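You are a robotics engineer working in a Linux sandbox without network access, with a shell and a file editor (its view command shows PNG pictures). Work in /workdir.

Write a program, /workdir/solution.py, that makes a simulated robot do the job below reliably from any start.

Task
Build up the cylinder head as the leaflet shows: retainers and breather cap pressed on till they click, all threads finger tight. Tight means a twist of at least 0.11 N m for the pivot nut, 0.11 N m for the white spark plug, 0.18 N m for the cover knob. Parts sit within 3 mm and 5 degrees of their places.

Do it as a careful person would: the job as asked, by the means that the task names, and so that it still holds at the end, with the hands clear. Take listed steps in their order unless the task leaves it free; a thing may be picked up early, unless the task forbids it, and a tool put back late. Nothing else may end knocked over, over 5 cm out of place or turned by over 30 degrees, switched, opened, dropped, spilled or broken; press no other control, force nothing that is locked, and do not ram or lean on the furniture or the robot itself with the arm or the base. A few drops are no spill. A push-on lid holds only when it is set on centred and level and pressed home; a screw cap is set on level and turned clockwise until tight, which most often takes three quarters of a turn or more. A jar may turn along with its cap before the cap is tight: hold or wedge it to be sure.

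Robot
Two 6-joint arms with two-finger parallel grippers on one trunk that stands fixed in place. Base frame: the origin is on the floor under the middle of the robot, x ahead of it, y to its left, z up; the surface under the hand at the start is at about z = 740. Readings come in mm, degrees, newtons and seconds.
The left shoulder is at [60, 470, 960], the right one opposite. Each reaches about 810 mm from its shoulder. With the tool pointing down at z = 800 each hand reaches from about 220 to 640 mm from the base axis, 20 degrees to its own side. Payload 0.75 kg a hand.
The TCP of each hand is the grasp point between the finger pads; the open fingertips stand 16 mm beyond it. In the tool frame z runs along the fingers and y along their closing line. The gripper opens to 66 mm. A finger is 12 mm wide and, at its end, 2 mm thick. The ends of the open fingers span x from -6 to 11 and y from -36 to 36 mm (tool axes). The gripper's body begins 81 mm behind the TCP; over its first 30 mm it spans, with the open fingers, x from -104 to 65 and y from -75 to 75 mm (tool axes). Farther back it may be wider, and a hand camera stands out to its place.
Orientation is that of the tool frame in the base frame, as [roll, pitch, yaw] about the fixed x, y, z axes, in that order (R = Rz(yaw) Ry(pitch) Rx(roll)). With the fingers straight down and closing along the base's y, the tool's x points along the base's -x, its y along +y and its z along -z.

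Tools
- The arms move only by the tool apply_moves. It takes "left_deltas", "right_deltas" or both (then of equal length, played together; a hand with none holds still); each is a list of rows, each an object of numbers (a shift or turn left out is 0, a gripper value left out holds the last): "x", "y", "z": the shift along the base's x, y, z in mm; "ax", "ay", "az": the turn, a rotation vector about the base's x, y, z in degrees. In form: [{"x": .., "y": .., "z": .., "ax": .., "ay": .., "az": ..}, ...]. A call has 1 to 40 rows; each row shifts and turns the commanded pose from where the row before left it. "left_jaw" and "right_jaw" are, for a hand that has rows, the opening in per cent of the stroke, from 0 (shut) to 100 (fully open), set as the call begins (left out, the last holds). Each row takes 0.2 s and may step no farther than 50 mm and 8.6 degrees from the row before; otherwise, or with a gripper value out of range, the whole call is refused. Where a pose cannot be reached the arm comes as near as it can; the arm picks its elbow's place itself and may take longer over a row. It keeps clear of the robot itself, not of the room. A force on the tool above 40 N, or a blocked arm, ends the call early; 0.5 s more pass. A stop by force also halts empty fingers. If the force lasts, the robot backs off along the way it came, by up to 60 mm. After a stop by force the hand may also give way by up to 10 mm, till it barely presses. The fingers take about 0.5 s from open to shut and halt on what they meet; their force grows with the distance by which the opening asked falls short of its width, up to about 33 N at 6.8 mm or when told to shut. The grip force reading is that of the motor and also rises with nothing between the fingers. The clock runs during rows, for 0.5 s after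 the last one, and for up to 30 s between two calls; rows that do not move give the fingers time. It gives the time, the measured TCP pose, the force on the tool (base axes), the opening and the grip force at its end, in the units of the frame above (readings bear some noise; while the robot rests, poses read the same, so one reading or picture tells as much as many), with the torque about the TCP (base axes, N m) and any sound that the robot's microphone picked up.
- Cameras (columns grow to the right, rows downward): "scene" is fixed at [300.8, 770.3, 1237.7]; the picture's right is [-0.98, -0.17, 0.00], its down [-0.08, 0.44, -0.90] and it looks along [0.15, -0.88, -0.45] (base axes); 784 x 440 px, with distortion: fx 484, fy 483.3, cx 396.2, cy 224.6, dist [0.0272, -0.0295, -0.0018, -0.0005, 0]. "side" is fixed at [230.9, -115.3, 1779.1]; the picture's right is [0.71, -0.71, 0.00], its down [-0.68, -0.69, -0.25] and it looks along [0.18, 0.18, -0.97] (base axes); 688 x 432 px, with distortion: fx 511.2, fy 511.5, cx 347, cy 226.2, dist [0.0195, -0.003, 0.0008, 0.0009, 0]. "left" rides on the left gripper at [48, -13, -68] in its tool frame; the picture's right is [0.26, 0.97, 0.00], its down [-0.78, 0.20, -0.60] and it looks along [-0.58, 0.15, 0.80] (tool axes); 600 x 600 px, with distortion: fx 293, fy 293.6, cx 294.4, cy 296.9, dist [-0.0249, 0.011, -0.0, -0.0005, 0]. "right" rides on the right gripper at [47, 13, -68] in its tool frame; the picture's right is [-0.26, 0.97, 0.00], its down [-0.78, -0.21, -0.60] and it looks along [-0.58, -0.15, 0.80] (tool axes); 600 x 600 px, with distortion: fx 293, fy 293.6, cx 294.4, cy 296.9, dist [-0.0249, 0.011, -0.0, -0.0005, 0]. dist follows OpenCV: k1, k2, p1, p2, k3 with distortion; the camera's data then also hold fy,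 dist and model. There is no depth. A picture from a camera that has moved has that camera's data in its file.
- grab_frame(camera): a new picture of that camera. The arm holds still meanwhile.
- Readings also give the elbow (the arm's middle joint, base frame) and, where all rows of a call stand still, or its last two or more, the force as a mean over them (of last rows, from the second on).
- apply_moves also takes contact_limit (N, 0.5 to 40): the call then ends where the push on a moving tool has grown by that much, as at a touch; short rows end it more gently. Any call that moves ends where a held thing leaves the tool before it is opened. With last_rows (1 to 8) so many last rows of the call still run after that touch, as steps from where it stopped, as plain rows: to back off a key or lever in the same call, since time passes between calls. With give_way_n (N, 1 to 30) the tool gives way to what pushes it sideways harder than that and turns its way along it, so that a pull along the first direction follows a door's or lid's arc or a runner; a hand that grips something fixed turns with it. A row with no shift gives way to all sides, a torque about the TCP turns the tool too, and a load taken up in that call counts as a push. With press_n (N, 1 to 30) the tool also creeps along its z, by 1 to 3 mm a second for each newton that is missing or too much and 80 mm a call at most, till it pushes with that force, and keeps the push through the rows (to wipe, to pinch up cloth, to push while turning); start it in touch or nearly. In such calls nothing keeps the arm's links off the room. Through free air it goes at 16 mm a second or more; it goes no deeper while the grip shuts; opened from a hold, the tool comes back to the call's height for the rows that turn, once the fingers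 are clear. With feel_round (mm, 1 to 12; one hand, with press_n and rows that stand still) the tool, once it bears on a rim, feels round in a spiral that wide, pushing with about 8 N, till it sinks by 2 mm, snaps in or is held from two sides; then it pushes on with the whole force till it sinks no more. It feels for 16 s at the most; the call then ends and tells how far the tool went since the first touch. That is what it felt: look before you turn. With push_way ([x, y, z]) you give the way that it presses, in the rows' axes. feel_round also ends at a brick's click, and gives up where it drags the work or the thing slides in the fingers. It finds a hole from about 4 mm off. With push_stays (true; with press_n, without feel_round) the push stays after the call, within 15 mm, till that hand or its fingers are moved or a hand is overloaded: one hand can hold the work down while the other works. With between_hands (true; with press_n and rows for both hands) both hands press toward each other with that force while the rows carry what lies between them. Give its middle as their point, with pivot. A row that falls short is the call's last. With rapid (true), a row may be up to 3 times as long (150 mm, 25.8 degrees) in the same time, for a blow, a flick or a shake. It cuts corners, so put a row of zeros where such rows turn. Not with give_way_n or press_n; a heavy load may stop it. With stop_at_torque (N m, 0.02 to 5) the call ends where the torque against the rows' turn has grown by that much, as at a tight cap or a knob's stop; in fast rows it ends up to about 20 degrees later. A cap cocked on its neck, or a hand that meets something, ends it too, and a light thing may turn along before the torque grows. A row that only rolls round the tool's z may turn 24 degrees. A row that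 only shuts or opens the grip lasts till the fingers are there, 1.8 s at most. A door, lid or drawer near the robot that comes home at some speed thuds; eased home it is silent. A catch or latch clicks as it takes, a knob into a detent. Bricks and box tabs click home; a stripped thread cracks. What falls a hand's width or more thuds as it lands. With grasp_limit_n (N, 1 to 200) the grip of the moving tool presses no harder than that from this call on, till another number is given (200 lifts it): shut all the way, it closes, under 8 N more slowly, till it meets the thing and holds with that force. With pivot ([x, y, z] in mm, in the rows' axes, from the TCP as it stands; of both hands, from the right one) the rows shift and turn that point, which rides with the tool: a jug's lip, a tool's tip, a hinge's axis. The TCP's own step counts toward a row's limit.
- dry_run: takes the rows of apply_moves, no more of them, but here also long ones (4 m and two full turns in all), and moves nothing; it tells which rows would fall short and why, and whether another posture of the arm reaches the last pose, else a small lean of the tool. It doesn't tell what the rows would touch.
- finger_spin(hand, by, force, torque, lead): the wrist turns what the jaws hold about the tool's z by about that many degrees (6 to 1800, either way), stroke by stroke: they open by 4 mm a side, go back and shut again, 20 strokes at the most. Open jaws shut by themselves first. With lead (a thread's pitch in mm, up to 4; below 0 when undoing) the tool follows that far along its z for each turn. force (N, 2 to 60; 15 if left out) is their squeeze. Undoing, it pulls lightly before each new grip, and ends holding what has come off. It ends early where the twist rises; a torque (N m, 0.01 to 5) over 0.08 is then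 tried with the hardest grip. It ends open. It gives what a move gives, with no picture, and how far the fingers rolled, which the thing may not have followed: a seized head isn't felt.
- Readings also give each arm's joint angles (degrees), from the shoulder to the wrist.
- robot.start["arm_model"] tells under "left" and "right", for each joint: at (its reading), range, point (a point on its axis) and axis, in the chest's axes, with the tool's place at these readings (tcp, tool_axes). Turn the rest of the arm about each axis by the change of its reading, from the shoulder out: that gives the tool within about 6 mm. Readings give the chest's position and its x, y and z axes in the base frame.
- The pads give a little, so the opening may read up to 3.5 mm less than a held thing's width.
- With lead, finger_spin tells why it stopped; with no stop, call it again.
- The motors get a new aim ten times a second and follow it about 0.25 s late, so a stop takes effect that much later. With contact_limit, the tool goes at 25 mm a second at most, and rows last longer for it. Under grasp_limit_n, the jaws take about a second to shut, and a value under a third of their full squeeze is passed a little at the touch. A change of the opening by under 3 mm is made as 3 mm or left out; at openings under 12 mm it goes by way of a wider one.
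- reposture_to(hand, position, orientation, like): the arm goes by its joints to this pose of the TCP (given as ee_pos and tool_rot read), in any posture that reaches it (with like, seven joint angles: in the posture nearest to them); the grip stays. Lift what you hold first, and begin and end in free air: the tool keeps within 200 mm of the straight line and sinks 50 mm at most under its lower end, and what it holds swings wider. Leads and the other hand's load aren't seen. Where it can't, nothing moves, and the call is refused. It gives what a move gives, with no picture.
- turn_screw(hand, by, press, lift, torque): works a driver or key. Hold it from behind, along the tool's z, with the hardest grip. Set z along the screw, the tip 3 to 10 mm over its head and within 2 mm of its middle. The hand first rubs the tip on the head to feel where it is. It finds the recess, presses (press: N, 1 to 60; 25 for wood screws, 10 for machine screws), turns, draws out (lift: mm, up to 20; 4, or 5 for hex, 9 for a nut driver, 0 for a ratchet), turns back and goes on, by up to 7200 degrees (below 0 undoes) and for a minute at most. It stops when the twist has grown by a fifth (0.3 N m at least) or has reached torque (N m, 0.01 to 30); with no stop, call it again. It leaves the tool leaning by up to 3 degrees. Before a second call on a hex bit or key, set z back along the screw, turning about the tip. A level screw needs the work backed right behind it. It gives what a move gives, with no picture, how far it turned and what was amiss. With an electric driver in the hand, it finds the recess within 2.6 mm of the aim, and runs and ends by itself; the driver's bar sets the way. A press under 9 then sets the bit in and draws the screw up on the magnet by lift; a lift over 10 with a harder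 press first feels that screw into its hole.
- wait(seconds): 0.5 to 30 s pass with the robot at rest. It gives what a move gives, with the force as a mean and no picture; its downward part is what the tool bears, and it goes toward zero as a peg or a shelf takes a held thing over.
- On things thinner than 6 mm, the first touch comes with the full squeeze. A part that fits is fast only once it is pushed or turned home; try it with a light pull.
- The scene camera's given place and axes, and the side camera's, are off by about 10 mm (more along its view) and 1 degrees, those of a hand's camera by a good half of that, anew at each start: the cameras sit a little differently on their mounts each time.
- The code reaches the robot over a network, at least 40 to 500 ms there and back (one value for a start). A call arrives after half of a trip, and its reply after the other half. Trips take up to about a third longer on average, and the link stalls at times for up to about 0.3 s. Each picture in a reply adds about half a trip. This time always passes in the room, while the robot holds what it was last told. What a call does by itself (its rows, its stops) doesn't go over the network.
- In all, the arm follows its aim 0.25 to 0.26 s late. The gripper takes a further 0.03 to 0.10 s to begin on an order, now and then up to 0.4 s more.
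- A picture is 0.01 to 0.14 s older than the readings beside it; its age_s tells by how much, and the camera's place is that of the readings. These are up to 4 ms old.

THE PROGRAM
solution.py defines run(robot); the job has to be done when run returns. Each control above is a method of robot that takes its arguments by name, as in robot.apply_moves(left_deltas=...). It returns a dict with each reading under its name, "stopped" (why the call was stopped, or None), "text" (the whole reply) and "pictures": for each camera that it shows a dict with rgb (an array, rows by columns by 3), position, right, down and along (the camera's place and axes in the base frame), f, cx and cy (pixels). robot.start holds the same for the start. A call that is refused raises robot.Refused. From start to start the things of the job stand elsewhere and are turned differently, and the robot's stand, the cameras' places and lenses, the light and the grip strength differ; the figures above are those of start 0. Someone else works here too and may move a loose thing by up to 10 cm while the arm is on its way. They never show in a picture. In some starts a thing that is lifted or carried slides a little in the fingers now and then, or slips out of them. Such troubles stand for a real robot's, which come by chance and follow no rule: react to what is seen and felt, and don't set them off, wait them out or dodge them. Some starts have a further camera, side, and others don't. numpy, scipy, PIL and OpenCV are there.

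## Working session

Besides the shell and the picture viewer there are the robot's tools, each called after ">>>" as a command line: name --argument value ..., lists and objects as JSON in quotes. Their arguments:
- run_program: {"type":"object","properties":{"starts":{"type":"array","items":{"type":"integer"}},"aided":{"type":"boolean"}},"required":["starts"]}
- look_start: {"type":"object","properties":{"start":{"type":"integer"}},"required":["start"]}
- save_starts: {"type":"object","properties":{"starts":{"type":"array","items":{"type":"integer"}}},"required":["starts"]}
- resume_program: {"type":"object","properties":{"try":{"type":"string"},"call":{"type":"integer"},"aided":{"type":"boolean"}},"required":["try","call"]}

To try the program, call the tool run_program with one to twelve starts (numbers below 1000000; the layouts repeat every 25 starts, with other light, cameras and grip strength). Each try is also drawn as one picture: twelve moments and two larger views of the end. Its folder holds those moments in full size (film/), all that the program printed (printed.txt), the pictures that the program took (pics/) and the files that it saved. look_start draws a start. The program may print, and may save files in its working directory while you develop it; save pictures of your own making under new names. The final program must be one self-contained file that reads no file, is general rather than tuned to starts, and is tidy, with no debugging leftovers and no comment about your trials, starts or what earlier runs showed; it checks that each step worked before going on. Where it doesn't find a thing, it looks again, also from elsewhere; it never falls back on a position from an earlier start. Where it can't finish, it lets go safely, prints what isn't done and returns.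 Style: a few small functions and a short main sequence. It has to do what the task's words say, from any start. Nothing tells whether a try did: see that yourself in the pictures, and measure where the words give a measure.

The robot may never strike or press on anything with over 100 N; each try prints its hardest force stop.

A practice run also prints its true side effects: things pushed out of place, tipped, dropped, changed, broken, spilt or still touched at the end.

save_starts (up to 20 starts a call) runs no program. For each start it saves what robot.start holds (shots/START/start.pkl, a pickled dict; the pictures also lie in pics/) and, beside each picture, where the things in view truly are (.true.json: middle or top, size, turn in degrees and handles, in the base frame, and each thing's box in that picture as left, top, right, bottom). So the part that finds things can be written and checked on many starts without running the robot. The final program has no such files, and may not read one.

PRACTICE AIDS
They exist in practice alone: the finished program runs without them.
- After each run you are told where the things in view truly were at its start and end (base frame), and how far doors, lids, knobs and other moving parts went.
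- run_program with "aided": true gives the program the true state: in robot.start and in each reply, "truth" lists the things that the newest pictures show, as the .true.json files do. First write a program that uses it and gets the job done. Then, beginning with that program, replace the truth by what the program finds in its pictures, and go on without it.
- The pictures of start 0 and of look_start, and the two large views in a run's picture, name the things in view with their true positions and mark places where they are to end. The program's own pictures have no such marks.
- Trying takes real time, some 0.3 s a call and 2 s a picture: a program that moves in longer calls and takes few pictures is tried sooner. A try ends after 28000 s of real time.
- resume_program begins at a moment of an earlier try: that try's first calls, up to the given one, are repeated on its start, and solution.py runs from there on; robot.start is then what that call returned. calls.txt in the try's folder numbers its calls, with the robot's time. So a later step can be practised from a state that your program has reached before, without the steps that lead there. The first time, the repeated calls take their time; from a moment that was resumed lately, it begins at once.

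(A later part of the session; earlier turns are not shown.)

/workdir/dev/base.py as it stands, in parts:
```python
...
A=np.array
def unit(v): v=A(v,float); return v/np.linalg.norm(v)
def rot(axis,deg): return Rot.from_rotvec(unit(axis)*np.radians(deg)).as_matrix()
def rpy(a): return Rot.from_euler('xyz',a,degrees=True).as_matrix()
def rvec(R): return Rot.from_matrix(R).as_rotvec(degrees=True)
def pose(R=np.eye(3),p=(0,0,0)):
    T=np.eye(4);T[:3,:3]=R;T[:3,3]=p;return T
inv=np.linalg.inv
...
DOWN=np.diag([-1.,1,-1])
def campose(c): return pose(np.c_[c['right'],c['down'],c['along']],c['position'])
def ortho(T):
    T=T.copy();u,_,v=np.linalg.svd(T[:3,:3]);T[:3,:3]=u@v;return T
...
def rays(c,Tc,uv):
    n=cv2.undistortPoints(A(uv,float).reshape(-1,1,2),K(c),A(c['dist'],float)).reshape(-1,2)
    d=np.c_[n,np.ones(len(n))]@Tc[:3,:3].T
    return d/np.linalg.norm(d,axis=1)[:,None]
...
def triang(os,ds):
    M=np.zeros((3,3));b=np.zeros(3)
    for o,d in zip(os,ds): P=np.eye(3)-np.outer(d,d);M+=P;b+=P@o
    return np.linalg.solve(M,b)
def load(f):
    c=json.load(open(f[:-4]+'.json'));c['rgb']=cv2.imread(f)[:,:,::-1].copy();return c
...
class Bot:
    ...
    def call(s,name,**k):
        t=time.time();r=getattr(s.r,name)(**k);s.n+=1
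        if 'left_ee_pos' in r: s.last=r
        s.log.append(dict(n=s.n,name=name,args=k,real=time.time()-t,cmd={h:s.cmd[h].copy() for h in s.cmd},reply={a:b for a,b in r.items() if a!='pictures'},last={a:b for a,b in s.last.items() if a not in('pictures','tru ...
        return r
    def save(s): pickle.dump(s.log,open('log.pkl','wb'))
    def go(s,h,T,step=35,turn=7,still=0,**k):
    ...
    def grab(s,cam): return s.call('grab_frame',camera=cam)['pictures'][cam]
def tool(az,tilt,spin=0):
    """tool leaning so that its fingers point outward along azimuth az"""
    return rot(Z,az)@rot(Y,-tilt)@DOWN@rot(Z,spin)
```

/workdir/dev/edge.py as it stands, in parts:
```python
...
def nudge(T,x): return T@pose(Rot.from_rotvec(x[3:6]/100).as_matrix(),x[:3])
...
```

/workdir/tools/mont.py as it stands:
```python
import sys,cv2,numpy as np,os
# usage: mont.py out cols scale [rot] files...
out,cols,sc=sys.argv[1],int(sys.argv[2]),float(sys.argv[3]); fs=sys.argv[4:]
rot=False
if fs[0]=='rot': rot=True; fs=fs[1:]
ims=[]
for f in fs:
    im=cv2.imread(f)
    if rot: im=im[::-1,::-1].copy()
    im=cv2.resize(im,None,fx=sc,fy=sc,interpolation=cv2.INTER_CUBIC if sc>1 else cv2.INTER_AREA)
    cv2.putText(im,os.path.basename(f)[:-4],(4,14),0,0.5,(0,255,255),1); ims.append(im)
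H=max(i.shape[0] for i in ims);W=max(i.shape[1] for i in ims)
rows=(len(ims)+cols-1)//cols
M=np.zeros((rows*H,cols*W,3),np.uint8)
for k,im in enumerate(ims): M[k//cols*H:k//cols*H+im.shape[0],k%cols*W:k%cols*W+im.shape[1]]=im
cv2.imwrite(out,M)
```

```bash
cd /workdir
cat > tools/fing0.py <<'E'
import sys,glob; sys.path.insert(0,'/workdir/dev')
from edge import *
np.set_printoptions(suppress=True,linewidth=200,precision=2)
c=load('runs/004_start11/pics/108_left.png')
st=pickle.load(open('shots/11/start.pkl','rb'))
M={}
for h in('left','right'):
    Ms=[]
    for s in range(25):
        st=pickle.load(open(f'shots/{s}/start.pkl','rb'));Ms.append(inv(pose(rpy(st[h+'_tool_rot']),st[h+'_ee_pos']))@campose(st['pictures'][h]))
    M[h]=ortho(np.mean(Ms,0));print(h,M[h].round(4).tolist())
pickle.dump(M,open('v/mount.pkl','wb'))
T=nudge(M['left'],A([9.84,-4.84,1.3,0.04,-0.24,-0.55]));print(T[:3,3])
def canon(uv,s,g):
    d=rays(c,T,[uv])[0]*[1,s,1];o=T[:3,3]*[1,s,1]-[0,g/2,0];return o,d
for name,obs in(('near',(((153,234),-1,66.1),((373,286),1,66.1),((212,248),-1,32.9),((322,274),1,32.9))),('far',(((156,266),-1,66.1),((362,307),1,66.1),((212,279),-1,32.9),((314,299),1,32.9)))):
    o,d=zip(*[canon(*a) for a in obs]);p=triang(o,d);print(name,p,[round(np.linalg.norm(np.cross(p-a,b)),2) for a,b in zip(o,d)])
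for name,obs in(('faredge',(((156,266),(0,530),-1,66.1),((362,307),(398,599),1,66.1),((212,279),(43,599),-1,32.9),((314,299),(328,599),1,32.9))),('outer',(((153,234),(0,255),-1,66.1),((373,286),(553,413),1,66.1),((212,248),(0,313),-1,32.9),((322,274),(521,431),1,32.9)))):
    N=[];b=[]
    for u,v,s,g in obs:
        o,d=canon(u,s,g);n=unit(np.cross(d,canon(v,s,g)[1]));N.append(n);b.append(n@o)
    N=A(N);b=A(b)
    for z in(16,0,-20,-40): x,r,*_=np.linalg.lstsq(N[:,:2],b-N[:,2]*z,rcond=None);print(name,z,x,r)
E
python3 tools/fing0.py; python3 - <<'E'
import pickle,numpy as np
L=pickle.load(open('/workdir/runs/005_start13/log.pkl','rb'))
for e in L[:24]:
    if e['name']=='apply_moves': print(e['n'],e['last']['left_joint angles'],'reach' in e['reply']['text'],e['last']['time_s'])
E
```

```text
left [[0.2561, -0.7758, -0.5766, 47.4103], [0.9666, 0.2056, 0.1527, -12.6296], [0.0, -0.5965, 0.8026, -67.191], [0.0, 0.0, 0.0, 1.0]]
right [[-0.256, -0.7757, -0.5769, 47.459], [0.9667, -0.2054, -0.1528, 12.6178], [-0.0, -0.5967, 0.8024, -67.2172], [0.0, 0.0, 0.0, 1.0]]
[ 52.94  -3.91 -63.26]
near [ 8.45  0.59 13.68] [np.float64(0.42), np.float64(0.13), np.float64(0.29), np.float64(0.58)]
far [ 0.24 -0.56 11.06] [np.float64(0.46), np.float64(0.92), np.float64(0.62), np.float64(0.35)]
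faredge 16 [ 4.65 -2.15] [0.39]
faredge 0 [-5.8  1.5] [0.37]
faredge -20 [-18.87   6.05] [0.95]
faredge -40 [-31.93  10.61] [2.18]
outer 16 [7.55 0.42] [0.2]
outer 0 [12.01  5.3 ] [0.14]
outer -20 [17.59 11.41] [0.43]
outer -40 [23.17 17.51] [1.1]
1 [16.2, -19.9, 0.0, 117.4, 0.5, 82.9, 16.4] False 2.0
2 [16.2, -20.0, 0.0, 117.7, 0.5, 82.7, 16.3] False 4.7
3 [27.4, -11.1, 0.0, 113.6, 0.4, 78.1, 27.4] False 6.4
5 [31.5, 4.7, 0.0, 115.9, -1.0, 59.5, 101.8] False 9.9
7 [31.0, 4.8, 0.0, 115.9, 1.2, 60.4, -39.7] False 15.4
9 [30.9, 4.8, 0.0, 116.1, 0.5, 59.2, 30.3] False 18.9
11 [30.8, -2.2, 0.0, 141.9, 5.3, 10.7, 25.6] False 21.2
13 [27.6, 1.0, 0.0, 158.6, -3.2, -35.1, 10.4] False 23.7
15 [27.9, -4.8, 0.0, 148.4, 16.3, -1.4, -3.9] True 25.5
17 [27.9, -4.8, 0.0, 148.4, 16.3, -1.4, -4.0] True 26.6
19 [27.9, -4.9, 0.0, 148.0, 17.6, -0.7, -5.3] True 27.7
21 [27.9, -4.9, 0.0, 147.9, 17.8, -0.6, -5.6] True 28.9
23 [27.9, -4.9, 0.0, 147.9, 17.8, -0.6, -5.6] True 30.0
```

```bash
cd /workdir; cat > solution.py <<'E'
import sys; sys.path.insert(0,'/workdir/dev')
from base import *
def run(robot):
    b=Bot(robot)
    try: main(b)
    finally: b.save()
def look(b,h,P,dist,az,tilt,spin=0,off=(0,0)):
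    R=tool(az,tilt,spin); s=-1 if h=='left' else 1
    cam=A([47.3,13*s,-67.4]); d=unit([-47.3+off[0],-13*s+off[1],67.4+12])
    T=pose(R,A(P)-R@(cam+d*dist))
    if b.go(h,T) is not None: b.grab(h)
def main(b):
    b.go('right',pose(DOWN,[300,-300,1050]))
    P=A([380,20,960.])
    for spin in(0,45,90,-90):
        b.go('left',pose(tool(-55,35,spin),P),still=3)
        b.grab('left')
        look(b,'right',P+[-10,15,35],230,55,22,0,(22,0))
        if spin in(0,90): look(b,'right',P+[-10,15,35],230,30,22,0,(22,0))
    b.go('left',pose(DOWN,[300,330,1000]))
    h='right';T=pose(tool(35,0),[423,-200,950]);b.go(h,T)
    for i in range(3): b.call('wait',seconds=2)
    for ax in range(3):
        for d in [1]*5+[-1]*7:
            T=b.cmd[h].copy();T[ax,3]+=d;b.go(h,T)
    rad=unit([363,270,0]);tan=np.cross(Z,rad)
    for rep in range(4):
        T=b.cmd[h].copy();T[:3,3]+=A([[15,0,0],[-15,0,0],[0,0,15],[0,0,-15]])[rep];b.go(h,T)
        rows=[];p=np.zeros(3)
        for i in range(9):
            a=6*(1-i/8)*(-1)**i*unit(rad+tan+Z) if rep%2 else 10*(1-i/8)*(-1)**i*unit(rad+tan+Z);rows.append(dict(zip('xyz',map(float,a-p))));p=a
        b.call('apply_moves',right_deltas=rows)
        b.call('wait',seconds=2)
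E
```

```text
(no output)
```

>>> run_program --starts '[11]'

```text
start 11: the program ran to its end; ended at 99 s after 74 calls; force stops 0; side effects: none; picture: runs/006_start11/film.png
truly, at the start (base frame, mm): valve spring middle [299.0, -95.0, 761.0], turned -171.0 degrees; push rod middle [485.0, -50.0, 797.0], turned -90.0 degrees; rocker arm middle [372.0, -14.0, 757.0], turned 74.0 degrees; valve spring middle [473.0, -83.0, 761.0], turned 131.0 degrees; push rod middle [485.0, 0.0, 797.0], turned -90.0 degrees; rocker arm middle [443.0, 9.0, 757.0], turned 38.0 degrees; cork gasket middle [330.0, -365.0, 760.0], turned -90.0 degrees; rocker cover middle [474.0, -520.0, 783.0], turned 115.0 degrees; spring retainer middle [340.0, -79.0, 754.0], turned 22.0 degrees; pivot nut middle [387.0, 147.0, 757.0], turned 45.0 degrees; spring retainer middle [287.0, -249.0, 754.0], turned -178.0 degrees; pivot nut middle [362.0, 66.0, 757.0], turned 84.0 degrees; white spark plug middle [550.0, -207.0, 750.0], turned 48.0 degrees; cover knob middle [550.0, -351.0, 749.0], turned 15.0 degrees; breather cap middle [426.0, -408.0, 759.0], turned -53.0 degrees; cylinder head middle [405.0, -200.0, 824.0], turned -90.0 degrees
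truly, at the end (base frame, mm): valve spring middle [299.0, -95.0, 761.0], turned -171.0 degrees; push rod middle [485.0, -50.0, 797.0], turned -90.0 degrees; rocker arm middle [372.0, -14.0, 757.0], turned 74.0 degrees; valve spring middle [473.0, -83.0, 761.0], turned 131.0 degrees; push rod middle [485.0, 0.0, 797.0], turned -90.0 degrees; rocker arm middle [443.0, 9.0, 757.0], turned 38.0 degrees; cork gasket middle [330.0, -365.0, 760.0], turned -90.0 degrees; rocker cover middle [474.0, -520.0, 783.0], turned 115.0 degrees; spring retainer middle [340.0, -79.0, 754.0], turned 22.0 degrees; pivot nut middle [387.0, 147.0, 757.0], turned 45.0 degrees; spring retainer middle [287.0, -249.0, 754.0], turned -178.0 degrees; pivot nut middle [362.0, 66.0, 757.0], turned 84.0 degrees; white spark plug middle [550.0, -207.0, 750.0], turned 48.0 degrees; cover knob middle [550.0, -351.0, 749.0], turned 15.0 degrees; breather cap middle [426.0, -408.0, 759.0], turned -53.0 degrees; cylinder head middle [405.0, -200.0, 824.0], turned -90.0 degrees
```

```bash
cd /workdir; python3 - <<'E'
import sys; sys.path.insert(0,'/workdir/dev')
from base import *
L=pickle.load(open('/workdir/runs/006_start11/log.pkl','rb'))
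for e in L[22:]:
    h='right';r=e['last'];T=pose(rpy(r[h+'_tool_rot']),r[h+'_ee_pos']);print(e['n'],e['name'][:4],r['time_s'],e['cmd'][h][:3,3]-[423,-200,950],(T[:3,3]-[423,-200,950]).round(1),rvec(T[:3,:3]@e['cmd'][h][:3,:3].T).round(1),r[h+'_force'])
E
python3 tools/mont.py v/a.png 3 1 rot $(ls runs/006_start11/pics/*right.png | tail -n +2)
```

```text
23 appl 33.9 [0. 0. 0.] [0.1 1.9 1.6] [ 0.8 -0.1 -0.2] [-1.8, -0.9, 2.0]
24 wait 36.6 [0. 0. 0.] [-0.8  1.4  0. ] [0.5 0.3 0. ] [-1.4, -0.1, 1.3]
25 wait 39.3 [0. 0. 0.] [-0.8  1.3 -0.4] [0.5 0.3 0. ] [-1.1, -1.1, 1.4]
26 wait 42.0 [0. 0. 0.] [-0.7  0.9 -0.7] [ 0.4  0.4 -0. ] [-1.2, -1.0, 1.9]
27 appl 42.9 [1. 0. 0.] [-0.7  0.9 -0.8] [ 0.4  0.4 -0. ] [-4.1, -3.1, -0.3]
28 appl 43.8 [2. 0. 0.] [-0.7  0.8 -0.8] [0.4 0.4 0.1] [-4.5, -1.1, 0.1]
29 appl 44.7 [3. 0. 0.] [-0.4  0.3 -2.1] [0.3 0.6 0.1] [-6.3, -4.1, -1.4]
30 appl 45.6 [4. 0. 0.] [-0.3 -0.1 -2.9] [0.1 0.7 0.1] [-8.0, -5.2, -2.0]
31 appl 46.5 [5. 0. 0.] [ 0.1 -0.5 -2.9] [0.2 0.8 0.1] [-8.0, -4.1, -1.3]
32 appl 47.4 [4. 0. 0.] [ 0.9 -0.4 -3. ] [0.3 0.7 0.2] [0.3, 1.7, 0.7]
33 appl 48.3 [3. 0. 0.] [ 1.1 -0.3 -3. ] [0.3 0.6 0.2] [3.1, 2.8, 1.1]
34 appl 49.2 [2. 0. 0.] [ 0.8 -0.4 -4.1] [0.3 0.6 0.2] [5.1, 3.7, 2.1]
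35 appl 50.1 [1. 0. 0.] [ 0.7 -0.5 -4.5] [0.3 0.6 0.2] [4.8, 4.0, 2.4]
36 appl 51.0 [0. 0. 0.] [ 0.7 -0.7 -4.6] [0.3 0.6 0.1] [5.3, 2.7, 1.0]
37 appl 51.9 [-1.  0.  0.] [-0.4 -1.7 -6.2] [0.1 0.8 0.1] [6.7, 3.8, 1.4]
38 appl 52.8 [-2.  0.  0.] [-0.9 -1.9 -6.9] [0.  0.9 0.1] [7.2, 6.1, 1.0]
39 appl 53.7 [-2.  1.  0.] [-1.1 -2.  -7.2] [-0.1  0.9  0.1] [5.7, 3.7, 0.4]
40 appl 54.6 [-2.  2.  0.] [-1.2 -1.9 -7.1] [-0.   0.9 -0. ] [1.7, 1.0, -1.4]
41 appl 55.5 [-2.  3.  0.] [-1.9 -1.8 -7.1] [-0.1  1.  -0. ] [-2.5, -3.1, -2.4]
42 appl 56.4 [-2.  4.  0.] [-2.6 -1.1 -7.1] [-0.1  1.  -0. ] [-4.6, -5.2, -2.0]
43 appl 57.3 [-2.  5.  0.] [-2.5 -1.  -6.9] [-0.1  1.  -0. ] [-4.5, -4.6, -2.1]
44 appl 58.2 [-2.  4.  0.] [-2.5 -0.9 -6.8] [-0.1  1.  -0. ] [-4.3, -4.5, -3.1]
45 appl 59.0 [-2.  3.  0.] [-2.4 -0.7 -6.7] [-0.1  1.  -0. ] [0.4, -0.3, -1.6]
46 appl 60.0 [-2.  2.  0.] [-2.4 -0.7 -6.6] [-0.   0.9 -0. ] [2.8, 2.0, -0.6]
47 appl 60.9 [-2.  1.  0.] [-2.4 -0.7 -6.6] [-0.   0.9 -0. ] [2.1, 0.7, -0.4]
48 appl 61.8 [-2.  0.  0.] [-2.5 -0.7 -6.6] [-0.   0.9 -0. ] [6.3, 4.3, 1.3]
49 appl 62.6 [-2. -1.  0.] [-2.4 -0.4 -6.6] [ 0.   0.9 -0. ] [7.1, 5.9, 0.7]
50 appl 63.5 [-2. -2.  0.] [-2.5 -0.6 -6.7] [0.  0.9 0.1] [6.7, 6.3, 0.8]
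51 appl 64.4 [-2. -2.  1.] [-2.7 -0.8 -6.7] [-0.1  0.9  0.1] [7.5, 5.4, 0.4]
52 appl 65.3 [-2. -2.  2.] [-2.8 -0.6 -6.7] [-0.1  0.9  0.1] [2.7, 3.5, -1.7]
53 appl 66.2 [-2. -2.  3.] [-3.3 -1.  -6.6] [-0.2  1.1  0.1] [4.0, 3.8, -1.4]
54 appl 67.1 [-2. -2.  4.] [-3.6 -1.4 -6.5] [-0.2  1.2  0.1] [4.7, 4.1, -1.8]
55 appl 68.0 [-2. -2.  5.] [-4.1 -2.3 -6.4] [-0.3  1.4  0.1] [2.5, 1.9, -2.1]
56 appl 68.9 [-2. -2.  4.] [-4.  -2.3 -6.2] [-0.3  1.4  0.1] [2.5, 1.5, -1.9]
57 appl 69.8 [-2. -2.  3.] [-3.6 -2.  -6.1] [-0.2  1.2  0.1] [5.7, 4.6, 0.2]
58 appl 70.7 [-2. -2.  2.] [-3.3 -1.6 -6. ] [-0.2  1.1 -0. ] [6.0, 5.7, -0.5]
59 appl 71.6 [-2. -2.  1.] [-2.8 -1.3 -6.9] [-0.   0.9 -0. ] [7.3, 5.4, 1.9]
60 appl 72.5 [-2. -2.  0.] [-3.4 -1.4 -7.7] [-0.   0.9 -0. ] [7.4, 6.0, 0.4]
61 appl 73.4 [-2. -2. -1.] [-3.5 -1.5 -7.9] [-0.   0.9 -0. ] [5.1, 5.5, -0.2]
62 appl 74.3 [-2. -2. -2.] [-3.  -1.3 -8. ] [ 0.   0.9 -0. ] [6.9, 4.8, 1.4]
63 appl 75.2 [13. -2. -2.] [ 7.3 -2.7 -6.3] [ 0.1  0.8 -0. ] [-7.9, -5.9, -2.7]
64 appl 77.7 [13. -2. -2.] [11.3 -3.2 -6.5] [0.2 0.8 0.1] [-3.6, -1.2, -0.7]
65 wait 80.4 [13. -2. -2.] [11.4 -3.2 -6.4] [0.2 0.8 0.1] [-2.9, -0.4, -1.2]
66 appl 81.3 [-2. -2. -2.] [  0.8  -6.4 -10.6] [-0.1  1.2 -0. ] [9.1, 6.7, -0.3]
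67 appl 83.8 [-2. -2. -2.] [ -1.9  -5.1 -11.4] [-0.2  1.1  0.1] [5.9, 3.5, -0.7]
68 wait 86.5 [-2. -2. -2.] [ -2.1  -5.1 -11.2] [-0.2  1.1  0.1] [5.7, 3.6, -0.9]
69 appl 87.4 [-2. -2. 13.] [-4.6 -6.6 -0.7] [-0.6  1.8  0.1] [-0.3, -0.8, -4.8]
70 appl 89.9 [-2. -2. 13.] [-4.6 -4.4  3.3] [-0.3  1.3  0.2] [2.3, 2.8, -0.5]
71 wait 92.6 [-2. -2. 13.] [-4.5 -4.4  3.6] [-0.2  1.2  0.1] [2.2, 2.3, -1.2]
72 appl 93.5 [-2. -2. -2.] [-3.  -3.7 -4. ] [0.4 0.4 0.1] [3.5, 2.0, 2.9]
73 appl 96.0 [-2. -2. -2.] [-4.4 -4.5 -5.7] [0.3 0.7 0.1] [-1.5, -1.1, 0.3]
74 wait 98.7 [-2. -2. -2.] [-4.3 -4.4 -5.7] [0.3 0.7 0.1] [-2.5, -1.7, -0.3]
```

View /workdir/v/a.png

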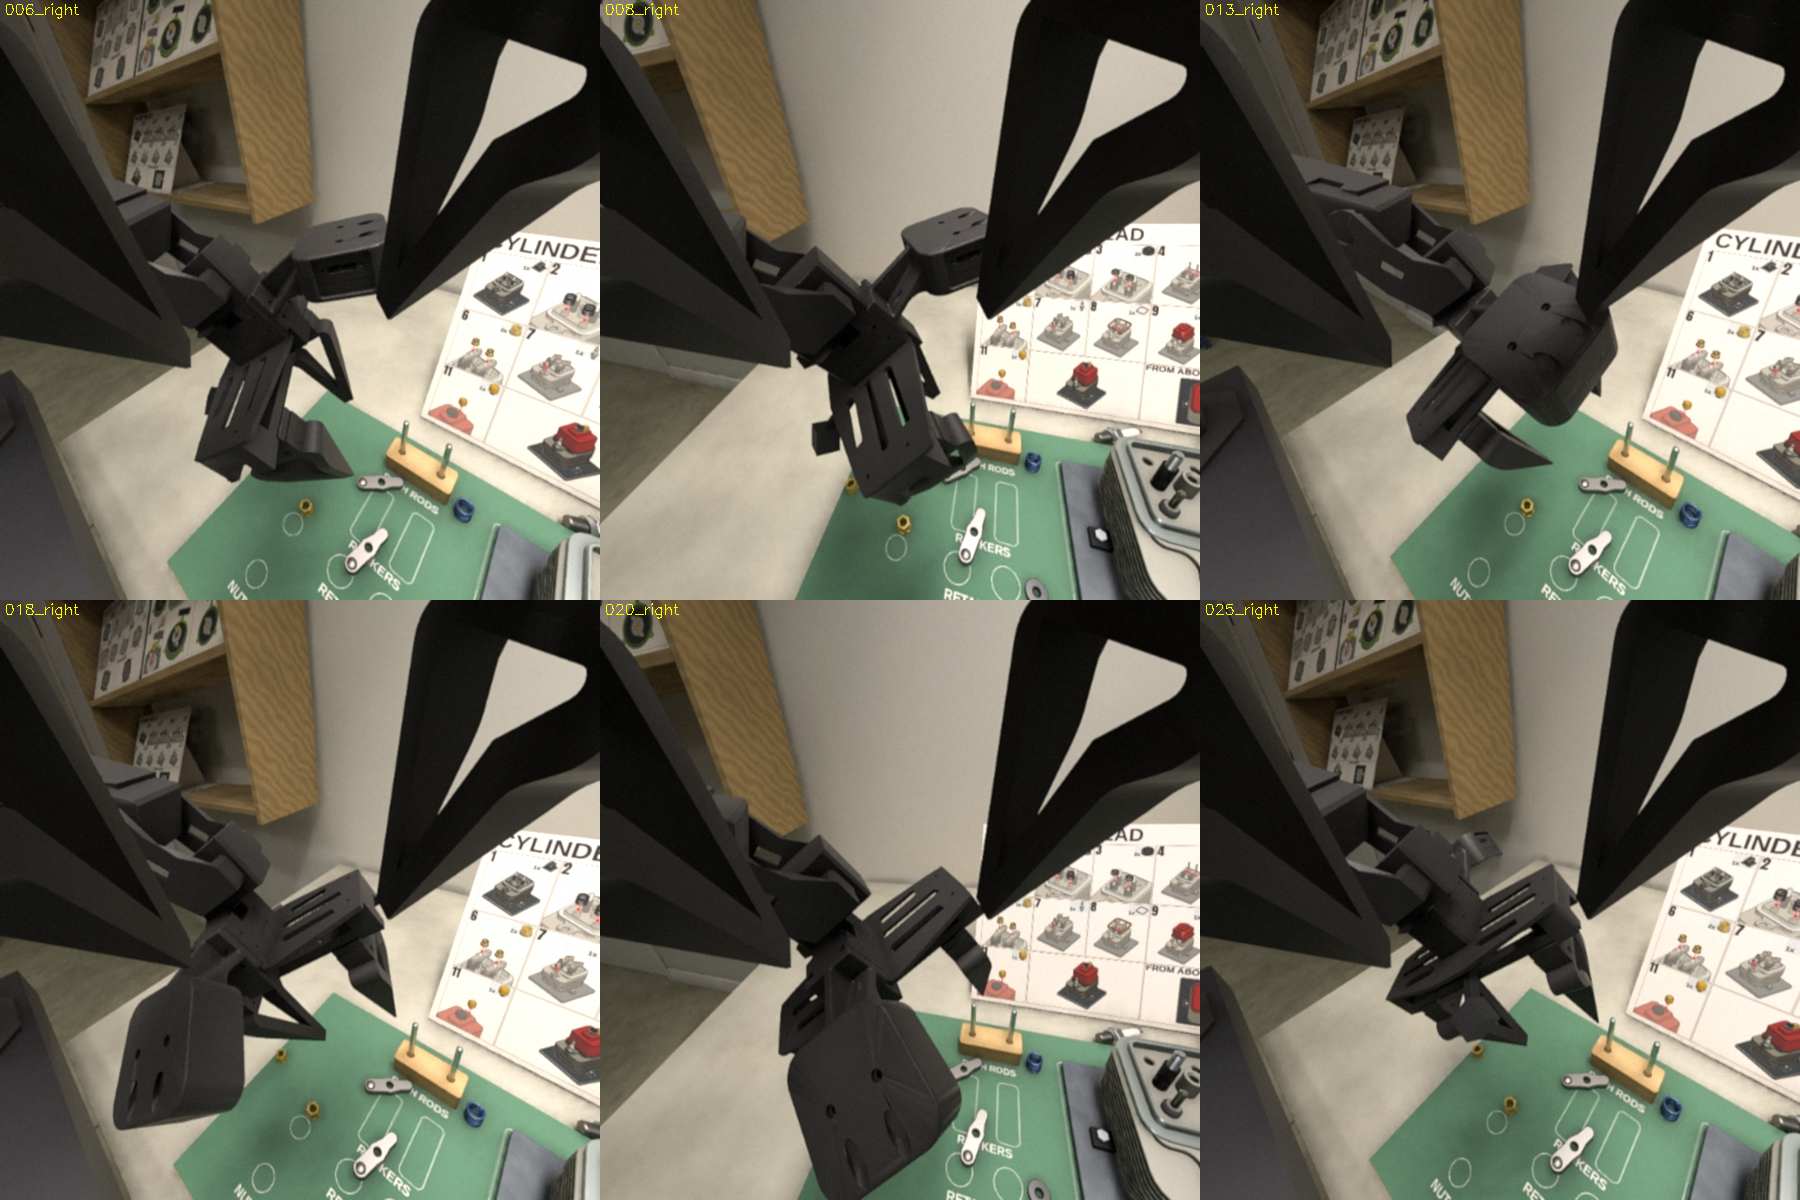

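```bash
cd /workdir; cat >> dev/base.py <<'E'
SIDE={'left':-1,'right':1}
UP=np.hypot(59.6,300);BEND=np.degrees(np.arctan2(59.6,300));FORE=300.;HAND=199.7
def shoulder(h): return A([60,-470.*SIDE[h],960])
def fk(h,q,frames=False):
    """q in right-handed convention (left: q1,q5,q7 negated)"""
    R1=rot(Z,q[0]);S=shoulder(h);E=S+R1@rot(Y,q[1]+BEND)@Z*UP;R3=R1@rot(Y,q[1]+q[2]);W=E+R3@Z*FORE
    R4=R3@rot(Z,q[3]);R5=R4@rot(Y,q[4]);R=R5@rot(Z,q[5]);T=pose(R,W+HAND*R[:,2])
    return (T,A([Z,R1[:,1],R1[:,1],R3[:,2],R4[:,1],R5[:,2]]),A([S,S,E,W,W,W])) if frames else T
def ik(h,T,near):
    w=T[:3,3]-HAND*T[:3,2]-shoulder(h);L=np.linalg.norm(w)
    if L>UP+FORE: return None
    q1=np.degrees(np.arctan2(w[1],w[0]));e=np.degrees(np.arccos((L*L-UP*UP-FORE*FORE)/(2*UP*FORE)))
    q2=np.degrees(np.arctan2(np.hypot(w[0],w[1]),w[2])-np.arctan2(FORE*np.sin(np.radians(e)),UP+FORE*np.cos(np.radians(e))))-BEND;q3=e+BEND
    M=(rot(Z,q1)@rot(Y,q2+q3)).T@T[:3,:3];best=None
    for s in(1,-1):
        q=A([q1,q2,q3,*np.degrees([np.arctan2(s*M[1,2],s*M[0,2]),s*np.arccos(np.clip(M[2,2],-1,1)),np.arctan2(s*M[2,1],-s*M[2,0])])])
        if best is None or abs(q[3]-near[3])+abs(q[4]-near[4])<abs(best[3]-near[3])+abs(best[4]-near[4]): best=q
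    return best
def joints(h,r): s=SIDE[h];return A(r[h+'_joint angles'])[[0,1,3,4,5,6]]*[s,1,1,s,1,s]
def readpose(h,r): return pose(rpy(r[h+'_tool_rot']),r[h+'_ee_pos'])
np.set_printoptions(suppress=True,linewidth=200,precision=2)
E
python3 - <<'E'
import sys; sys.path.insert(0,'/workdir/dev')
from base import *
L=pickle.load(open('/workdir/runs/006_start11/log.pkl','rb'))
h='right'
for e in L[22:]:
    r=e['last'];q0=joints(h,r);T=readpose(h,r);q=ik(h,T,q0);qc=ik(h,e['cmd'][h],q0)
    if e['n']==23: ref=qc;print(ref,q-q0)
    _,ax,pt=fk(h,q,True);tau=np.cross(ax,T[:3,3]-pt)@A(r[h+'_force'])/1000+ax@A(r[h+'_wrist_torque'])
    print(e['n'],(qc-ref)[:5],(q-ref)[:5],'u',(qc-q)[:5],'tau',tau[:5].round(1))
E
```

```text
[36.64 20.48 83.11  0.   76.41  1.64] [-0.03 -0.01  0.09  0.   -0.1   0.03]
23 [0. 0. 0. 0. 0.] [-0.07 -0.19 -0.02  0.6  -0.31] u [ 0.07  0.19  0.02 -0.6   0.31] tau [ 0.1 -1.  -0.1  0.1  0.3]
24 [0. 0. 0. 0. 0.] [-0.06  0.03 -0.04  0.62 -0.  ] u [ 0.06 -0.03  0.04 -0.62  0.  ] tau [ 0.3 -0.6 -0.1  0.2  0.2]
25 [0. 0. 0. 0. 0.] [-0.07  0.03  0.03  0.62 -0.08] u [ 0.07 -0.03 -0.03 -0.62  0.08] tau [-0.2 -0.6  0.  -0.   0.3]
26 [0. 0. 0. 0. 0.] [-0.12  0.08  0.01  0.62 -0.01] u [ 0.12 -0.08 -0.01 -0.62  0.01] tau [-0.1 -0.8 -0.1  0.   0.3]
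27 [-0.08  0.15 -0.24  0.    0.09] [-0.12  0.09  0.02  0.62 -0.03] u [ 0.05  0.07 -0.26 -0.62  0.11] tau [-0.1  0.2  1.5  0.   1. ]
28 [-0.15  0.31 -0.48  0.    0.17] [-0.13  0.08  0.04  0.62 -0.03] u [-0.02  0.23 -0.52 -0.62  0.2 ] tau [ 0.7 -0.   1.1  0.4  0.8]
29 [-0.23  0.46 -0.72  0.    0.26] [-0.21  0.26  0.01  0.62  0.02] u [-0.02  0.2  -0.73 -0.62  0.24] tau [0.1 0.6 2.3 0.1 1.4]
30 [-0.3   0.62 -0.96  0.    0.34] [-0.21  0.4  -0.06  0.53  0.14] u [-0.09  0.21 -0.91 -0.53  0.2 ] tau [0.2 0.9 3.1 0.1 1.8]
31 [-0.37  0.77 -1.2   0.    0.43] [-0.33  0.42 -0.08  0.63  0.15] u [-0.05  0.35 -1.13 -0.63  0.28] tau [0.6 0.7 2.8 0.3 1.8]
32 [-0.3   0.62 -0.96  0.    0.34] [-0.38  0.49 -0.17  0.62  0.07] u [ 0.08  0.13 -0.79 -0.62  0.27] tau [ 0.5 -0.2 -0.4  0.2 -0.1]
33 [-0.23  0.46 -0.72  0.    0.26] [-0.38  0.47 -0.14  0.62 -0.04] u [ 0.15 -0.01 -0.58 -0.62  0.3 ] tau [ 0.2 -0.4 -1.3  0.1 -0.7]
34 [-0.15  0.31 -0.48  0.    0.17] [-0.37  0.46  0.09  0.62 -0.26] u [ 0.22 -0.15 -0.57 -0.62  0.43] tau [-0.  -1.  -2.3 -0.  -1.2]
35 [-0.08  0.15 -0.24  0.    0.09] [-0.37  0.46  0.18  0.62 -0.35] u [ 0.3  -0.3  -0.42 -0.62  0.43] tau [ 0.2 -1.1 -2.3  0.1 -1.1]
36 [0. 0. 0. 0. 0.] [-0.39  0.44  0.23  0.62 -0.38] u [ 0.39 -0.44 -0.23 -0.62  0.38] tau [-0.4 -0.5 -1.9 -0.2 -1.1]
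37 [ 0.08 -0.15  0.24  0.   -0.08] [-0.37  0.43  0.55  0.53 -0.39] u [ 0.45 -0.59 -0.31 -0.53  0.31] tau [-0.3 -0.6 -2.4 -0.2 -1.4]
38 [ 0.15 -0.31  0.48  0.   -0.17] [-0.35  0.44  0.68  0.53 -0.43] u [ 0.51 -0.74 -0.21 -0.53  0.26] tau [ 0.3 -0.5 -2.8  0.1 -1.8]
39 [ 0.25 -0.19  0.3   0.   -0.11] [-0.35  0.48  0.68  0.53 -0.37] u [ 0.6  -0.67 -0.38 -0.53  0.26] tau [-0.1 -0.3 -2.  -0.1 -1.4]
40 [ 0.35 -0.08  0.12  0.   -0.04] [-0.33  0.47  0.68  0.53 -0.36] u [ 0.69 -0.54 -0.56 -0.53  0.31] tau [ 0.   0.5 -0.2 -0.1 -0.5]
41 [ 0.46  0.04 -0.06  0.    0.02] [-0.27  0.44  0.72  0.54 -0.27] u [ 0.73 -0.4  -0.78 -0.54  0.29] tau [-0.4  1.   1.6 -0.2  0.6]
42 [ 0.56  0.15 -0.24  0.    0.09] [-0.15  0.41  0.77  0.54 -0.29] u [ 0.7  -0.26 -1.01 -0.54  0.38] tau [-0.5  1.   2.4 -0.3  1.3]
43 [ 0.66  0.27 -0.42  0.    0.15] [-0.14  0.43  0.7   0.54 -0.24] u [ 0.8  -0.16 -1.12 -0.54  0.39] tau [-0.3  1.   2.3 -0.2  1.2]
44 [ 0.56  0.15 -0.24  0.    0.09] [-0.13  0.43  0.67  0.54 -0.22] u [ 0.69 -0.28 -0.91 -0.54  0.3 ] tau [-0.4  1.4  2.5 -0.2  1.1]
45 [ 0.46  0.04 -0.06  0.    0.02] [-0.12  0.46  0.6   0.54 -0.18] u [ 0.58 -0.43 -0.66 -0.54  0.2 ] tau [-0.1  0.8  0.5 -0.1  0.1]
46 [ 0.35 -0.08  0.12  0.   -0.04] [-0.12  0.39  0.69  0.54 -0.3 ] u [ 0.48 -0.47 -0.57 -0.54  0.26] tau [ 0.   0.2 -0.8 -0.  -0.7]
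47 [ 0.25 -0.19  0.3   0.   -0.11] [-0.12  0.39  0.69  0.54 -0.3 ] u [ 0.37 -0.59 -0.4  -0.54  0.19] tau [-0.3  0.2 -0.4 -0.1 -0.4]
48 [ 0.15 -0.31  0.48  0.   -0.17] [-0.11  0.38  0.72  0.54 -0.31] u [ 0.26 -0.68 -0.24 -0.54  0.14] tau [-0.2 -0.6 -2.4  0.  -1.4]
49 [ 0.05 -0.42  0.65  0.   -0.23] [-0.09  0.36  0.74  0.53 -0.42] u [ 0.14 -0.78 -0.09 -0.53  0.19] tau [ 0.2 -0.4 -2.6  0.1 -1.7]
50 [-0.05 -0.53  0.83  0.   -0.29] [-0.1   0.33  0.81  0.53 -0.45] u [ 0.05 -0.86  0.01 -0.53  0.16] tau [ 0.4 -0.5 -2.8  0.2 -1.8]
51 [-0.05 -0.58  0.7   0.   -0.12] [-0.11  0.34  0.79  0.54 -0.35] u [ 0.05 -0.92 -0.09 -0.54  0.23] tau [-0.1 -0.4 -2.8 -0.  -1.9]
52 [-0.05 -0.63  0.58  0.    0.05] [-0.08  0.35  0.78  0.54 -0.34] u [ 0.03 -0.98 -0.2  -0.54  0.39] tau [ 0.5  0.6 -0.8  0.2 -0.9]
53 [-0.05 -0.67  0.45  0.    0.22] [-0.08  0.36  0.75  0.54 -0.12] u [ 0.03 -1.03 -0.3  -0.54  0.34] tau [ 0.2  0.4 -1.2  0.1 -1.2]
54 [-0.05 -0.72  0.33  0.    0.39] [-0.1   0.33  0.78  0.54 -0.02] u [ 0.05 -1.04 -0.46 -0.54  0.41] tau [ 0.1  0.6 -1.3  0.1 -1.4]
55 [-0.05 -0.76  0.2   0.    0.57] [-0.16  0.28  0.84  0.55  0.17] u [ 0.11 -1.04 -0.64 -0.55  0.4 ] tau [-0.   0.8 -0.4  0.  -0.7]
56 [-0.05 -0.72  0.33  0.    0.39] [-0.17  0.28  0.79  0.55  0.21] u [ 0.12 -1.   -0.47 -0.55  0.18] tau [-0.2  0.7 -0.4  0.  -0.7]
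57 [-0.05 -0.67  0.45  0.    0.22] [-0.16  0.24  0.84  0.54  0.01] u [ 0.11 -0.91 -0.39 -0.54  0.21] tau [ 0.1 -0.1 -2.   0.1 -1.4]
58 [-0.05 -0.63  0.58  0.    0.05] [-0.15  0.26  0.79  0.54 -0.06] u [ 0.09 -0.89 -0.21 -0.54  0.11] tau [ 0.4  0.2 -2.   0.2 -1.5]
59 [-0.05 -0.58  0.7   0.   -0.12] [-0.15  0.28  0.93  0.54 -0.42] u [ 0.1  -0.86 -0.23 -0.54  0.3 ] tau [-0.1 -0.9 -2.9 -0.  -1.7]
60 [-0.05 -0.53  0.83  0.   -0.29] [-0.12  0.22  1.18  0.54 -0.62] u [ 0.06 -0.75 -0.36 -0.54  0.32] tau [ 0.1 -0.3 -2.7  0.1 -1.8]
61 [-0.05 -0.49  0.95  0.   -0.46] [-0.12  0.2   1.25  0.54 -0.66] u [ 0.07 -0.69 -0.3  -0.54  0.2 ] tau [ 0.6  0.1 -1.9  0.3 -1.4]
62 [-0.05 -0.44  1.07  0.   -0.63] [-0.14  0.24  1.21  0.53 -0.76] u [ 0.08 -0.68 -0.14 -0.53  0.13] tau [-0.1 -0.7 -2.6 -0.  -1.5]
63 [-1.16  1.9  -2.57  0.    0.68] [-1.08  1.52 -1.13  0.62  0.21] u [-0.08  0.38 -1.44 -0.62  0.47] tau [-0.2  1.3  3.4 -0.   1.9]
64 [-1.16  1.9  -2.57  0.    0.68] [-1.42  2.04 -1.91  0.62  0.37] u [ 0.26 -0.14 -0.66 -0.62  0.31] tau [0.5 0.2 1.1 0.2 0.6]
65 [-1.16  1.9  -2.57  0.    0.68] [-1.43  2.05 -1.95  0.62  0.4 ] u [ 0.27 -0.15 -0.63 -0.62  0.28] tau [0.6 0.5 1.  0.3 0.4]
66 [-0.05 -0.44  1.07  0.   -0.63] [-0.99  0.58  1.19  0.63 -0.78] u [ 0.94 -1.02 -0.12 -0.63  0.15] tau [ 0.1 -0.  -3.  -0.1 -2.2]
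67 [-0.05 -0.44  1.07  0.   -0.63] [-0.61  0.36  1.7   0.53 -1.07] u [ 0.56 -0.8  -0.63 -0.53  0.43] tau [-0.2  0.2 -1.7 -0.2 -1.3]
68 [-0.05 -0.44  1.07  0.   -0.63] [-0.59  0.32  1.73  0.53 -1.05] u [ 0.54 -0.75 -0.65 -0.53  0.42] tau [-0.2  0.3 -1.6 -0.1 -1.3]
69 [-0.05 -1.1  -0.85  0.    1.95] [-0.57 -0.23  0.51  0.54  1.51] u [ 0.51 -0.87 -1.36 -0.54  0.44] tau [-0.2  2.1  1.5 -0.1  0. ]
70 [-0.05 -1.1  -0.85  0.    1.95] [-0.34 -0.56  0.24  0.53  1.52] u [ 0.28 -0.54 -1.08 -0.53  0.43] tau [ 0.4  0.2 -0.8  0.2 -0.7]
71 [-0.05 -1.1  -0.85  0.    1.95] [-0.34 -0.63  0.28  0.53  1.44] u [ 0.29 -0.47 -1.13 -0.53  0.51] tau [ 0.2  0.6 -0.4  0.1 -0.6]
72 [-0.05 -0.44  1.07  0.   -0.63] [-0.42 -0.63  1.76  0.62 -1.04] u [ 0.37  0.19 -0.69 -0.62  0.41] tau [-0.2 -1.3 -1.9 -0.1 -0.7]
73 [-0.05 -0.44  1.07  0.   -0.63] [-0.4  -0.65  2.13  0.63 -1.09] u [ 0.35  0.21 -1.05 -0.63  0.46] tau [-0.   0.   0.6  0.   0.5]
74 [-0.05 -0.44  1.07  0.   -0.63] [-0.4  -0.62  2.09  0.63 -1.08] u [ 0.34  0.18 -1.01 -0.63  0.44] tau [0.  0.3 1.  0.  0.7]
```

```bash
cd /workdir; cat > solution.py <<'E'
import sys; sys.path.insert(0,'/workdir/dev')
from base import *
def run(robot):
    b=Bot(robot)
    try: main(b)
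    finally: b.save()
def main(b):
    b.go('left',pose(DOWN,[300,330,1000]))
    h='right';T=pose(tool(35,0),[423,-200,950]);b.go(h,T)
    qc=ik(h,T,joints(h,b.last))
    b.call('wait',seconds=2)
    for j in (1,2,0,4,3):
        for d in [.25]*8+[-.25]*16+[.25]*8:
            qc[j]+=d;b.go(h,fk(h,qc))
        b.call('wait',seconds=5)
E
cat > tools/steps.py <<'E'
import sys,glob; sys.path.insert(0,'/workdir/dev')
from base import *
d=sys.argv[1];L=pickle.load(open(d+'/log.pkl','rb'));h='right';Q=[];C=[];F=[]
for e in L[2:]:
    r=e['last'];q0=joints(h,r);T=readpose(h,r);Q.append(ik(h,T,q0));C.append(ik(h,e['cmd'][h],q0));F.append(r[h+'_force'])
Q=A(Q)-C[0];C=A(C)-C[0];F=A(F)
im=np.full((1000,1400,3),255,np.uint8)
for j in range(5):
    for a,col in((C,(0,0,255)),(Q,(255,0,0))):
        pts=np.c_[np.arange(len(a))*1400/len(a),100+200*j-45*a[:,j]].astype(np.int32);cv2.polylines(im,[pts],False,col,1,cv2.LINE_AA)
    cv2.line(im,(0,100+200*j),(1400,100+200*j),(200,200,200))
cv2.imwrite('v/a.png',im)
E
```

```text
(no output)
```

>>> run_program --starts '[11]'

```text
start 11: the program ran to its end; ended at 180 s after 168 calls; force stops 0; side effects: none; picture: runs/007_start11/film.png
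truly, at the start (base frame, mm): valve spring middle [299.0, -95.0, 761.0], turned -171.0 degrees; push rod middle [485.0, -50.0, 797.0], turned -90.0 degrees; rocker arm middle [372.0, -14.0, 757.0], turned 74.0 degrees; valve spring middle [473.0, -83.0, 761.0], turned 131.0 degrees; push rod middle [485.0, 0.0, 797.0], turned -90.0 degrees; rocker arm middle [443.0, 9.0, 757.0], turned 38.0 degrees; cork gasket middle [330.0, -365.0, 760.0], turned -90.0 degrees; rocker cover middle [474.0, -520.0, 783.0], turned 115.0 degrees; spring retainer middle [340.0, -79.0, 754.0], turned 22.0 degrees; pivot nut middle [387.0, 147.0, 757.0], turned 45.0 degrees; spring retainer middle [287.0, -249.0, 754.0], turned -178.0 degrees; pivot nut middle [362.0, 66.0, 757.0], turned 84.0 degrees; white spark plug middle [550.0, -207.0, 750.0], turned 48.0 degrees; cover knob middle [550.0, -351.0, 749.0], turned 15.0 degrees; breather cap middle [426.0, -408.0, 759.0], turned -53.0 degrees; cylinder head middle [405.0, -200.0, 824.0], turned -90.0 degrees
truly, at the end (base frame, mm): valve spring middle [299.0, -95.0, 761.0], turned -171.0 degrees; push rod middle [485.0, -50.0, 797.0], turned -90.0 degrees; rocker arm middle [372.0, -14.0, 757.0], turned 74.0 degrees; valve spring middle [473.0, -83.0, 761.0], turned 131.0 degrees; push rod middle [485.0, 0.0, 797.0], turned -90.0 degrees; rocker arm middle [443.0, 9.0, 757.0], turned 38.0 degrees; cork gasket middle [330.0, -365.0, 760.0], turned -90.0 degrees; rocker cover middle [474.0, -520.0, 783.0], turned 115.0 degrees; spring retainer middle [340.0, -79.0, 754.0], turned 22.0 degrees; pivot nut middle [387.0, 147.0, 757.0], turned 45.0 degrees; spring retainer middle [287.0, -249.0, 754.0], turned -178.0 degrees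; pivot nut middle [362.0, 66.0, 757.0], turned 84.0 degrees; white spark plug middle [550.0, -207.0, 750.0], turned 48.0 degrees; cover knob middle [550.0, -351.0, 749.0], turned 15.0 degrees; breather cap middle [426.0, -408.0, 759.0], turned -53.0 degrees; cylinder head middle [405.0, -200.0, 824.0], turned -90.0 degrees
```

```bash
cd /workdir; python3 tools/steps.py runs/007_start11
```

```text
(no output)
```

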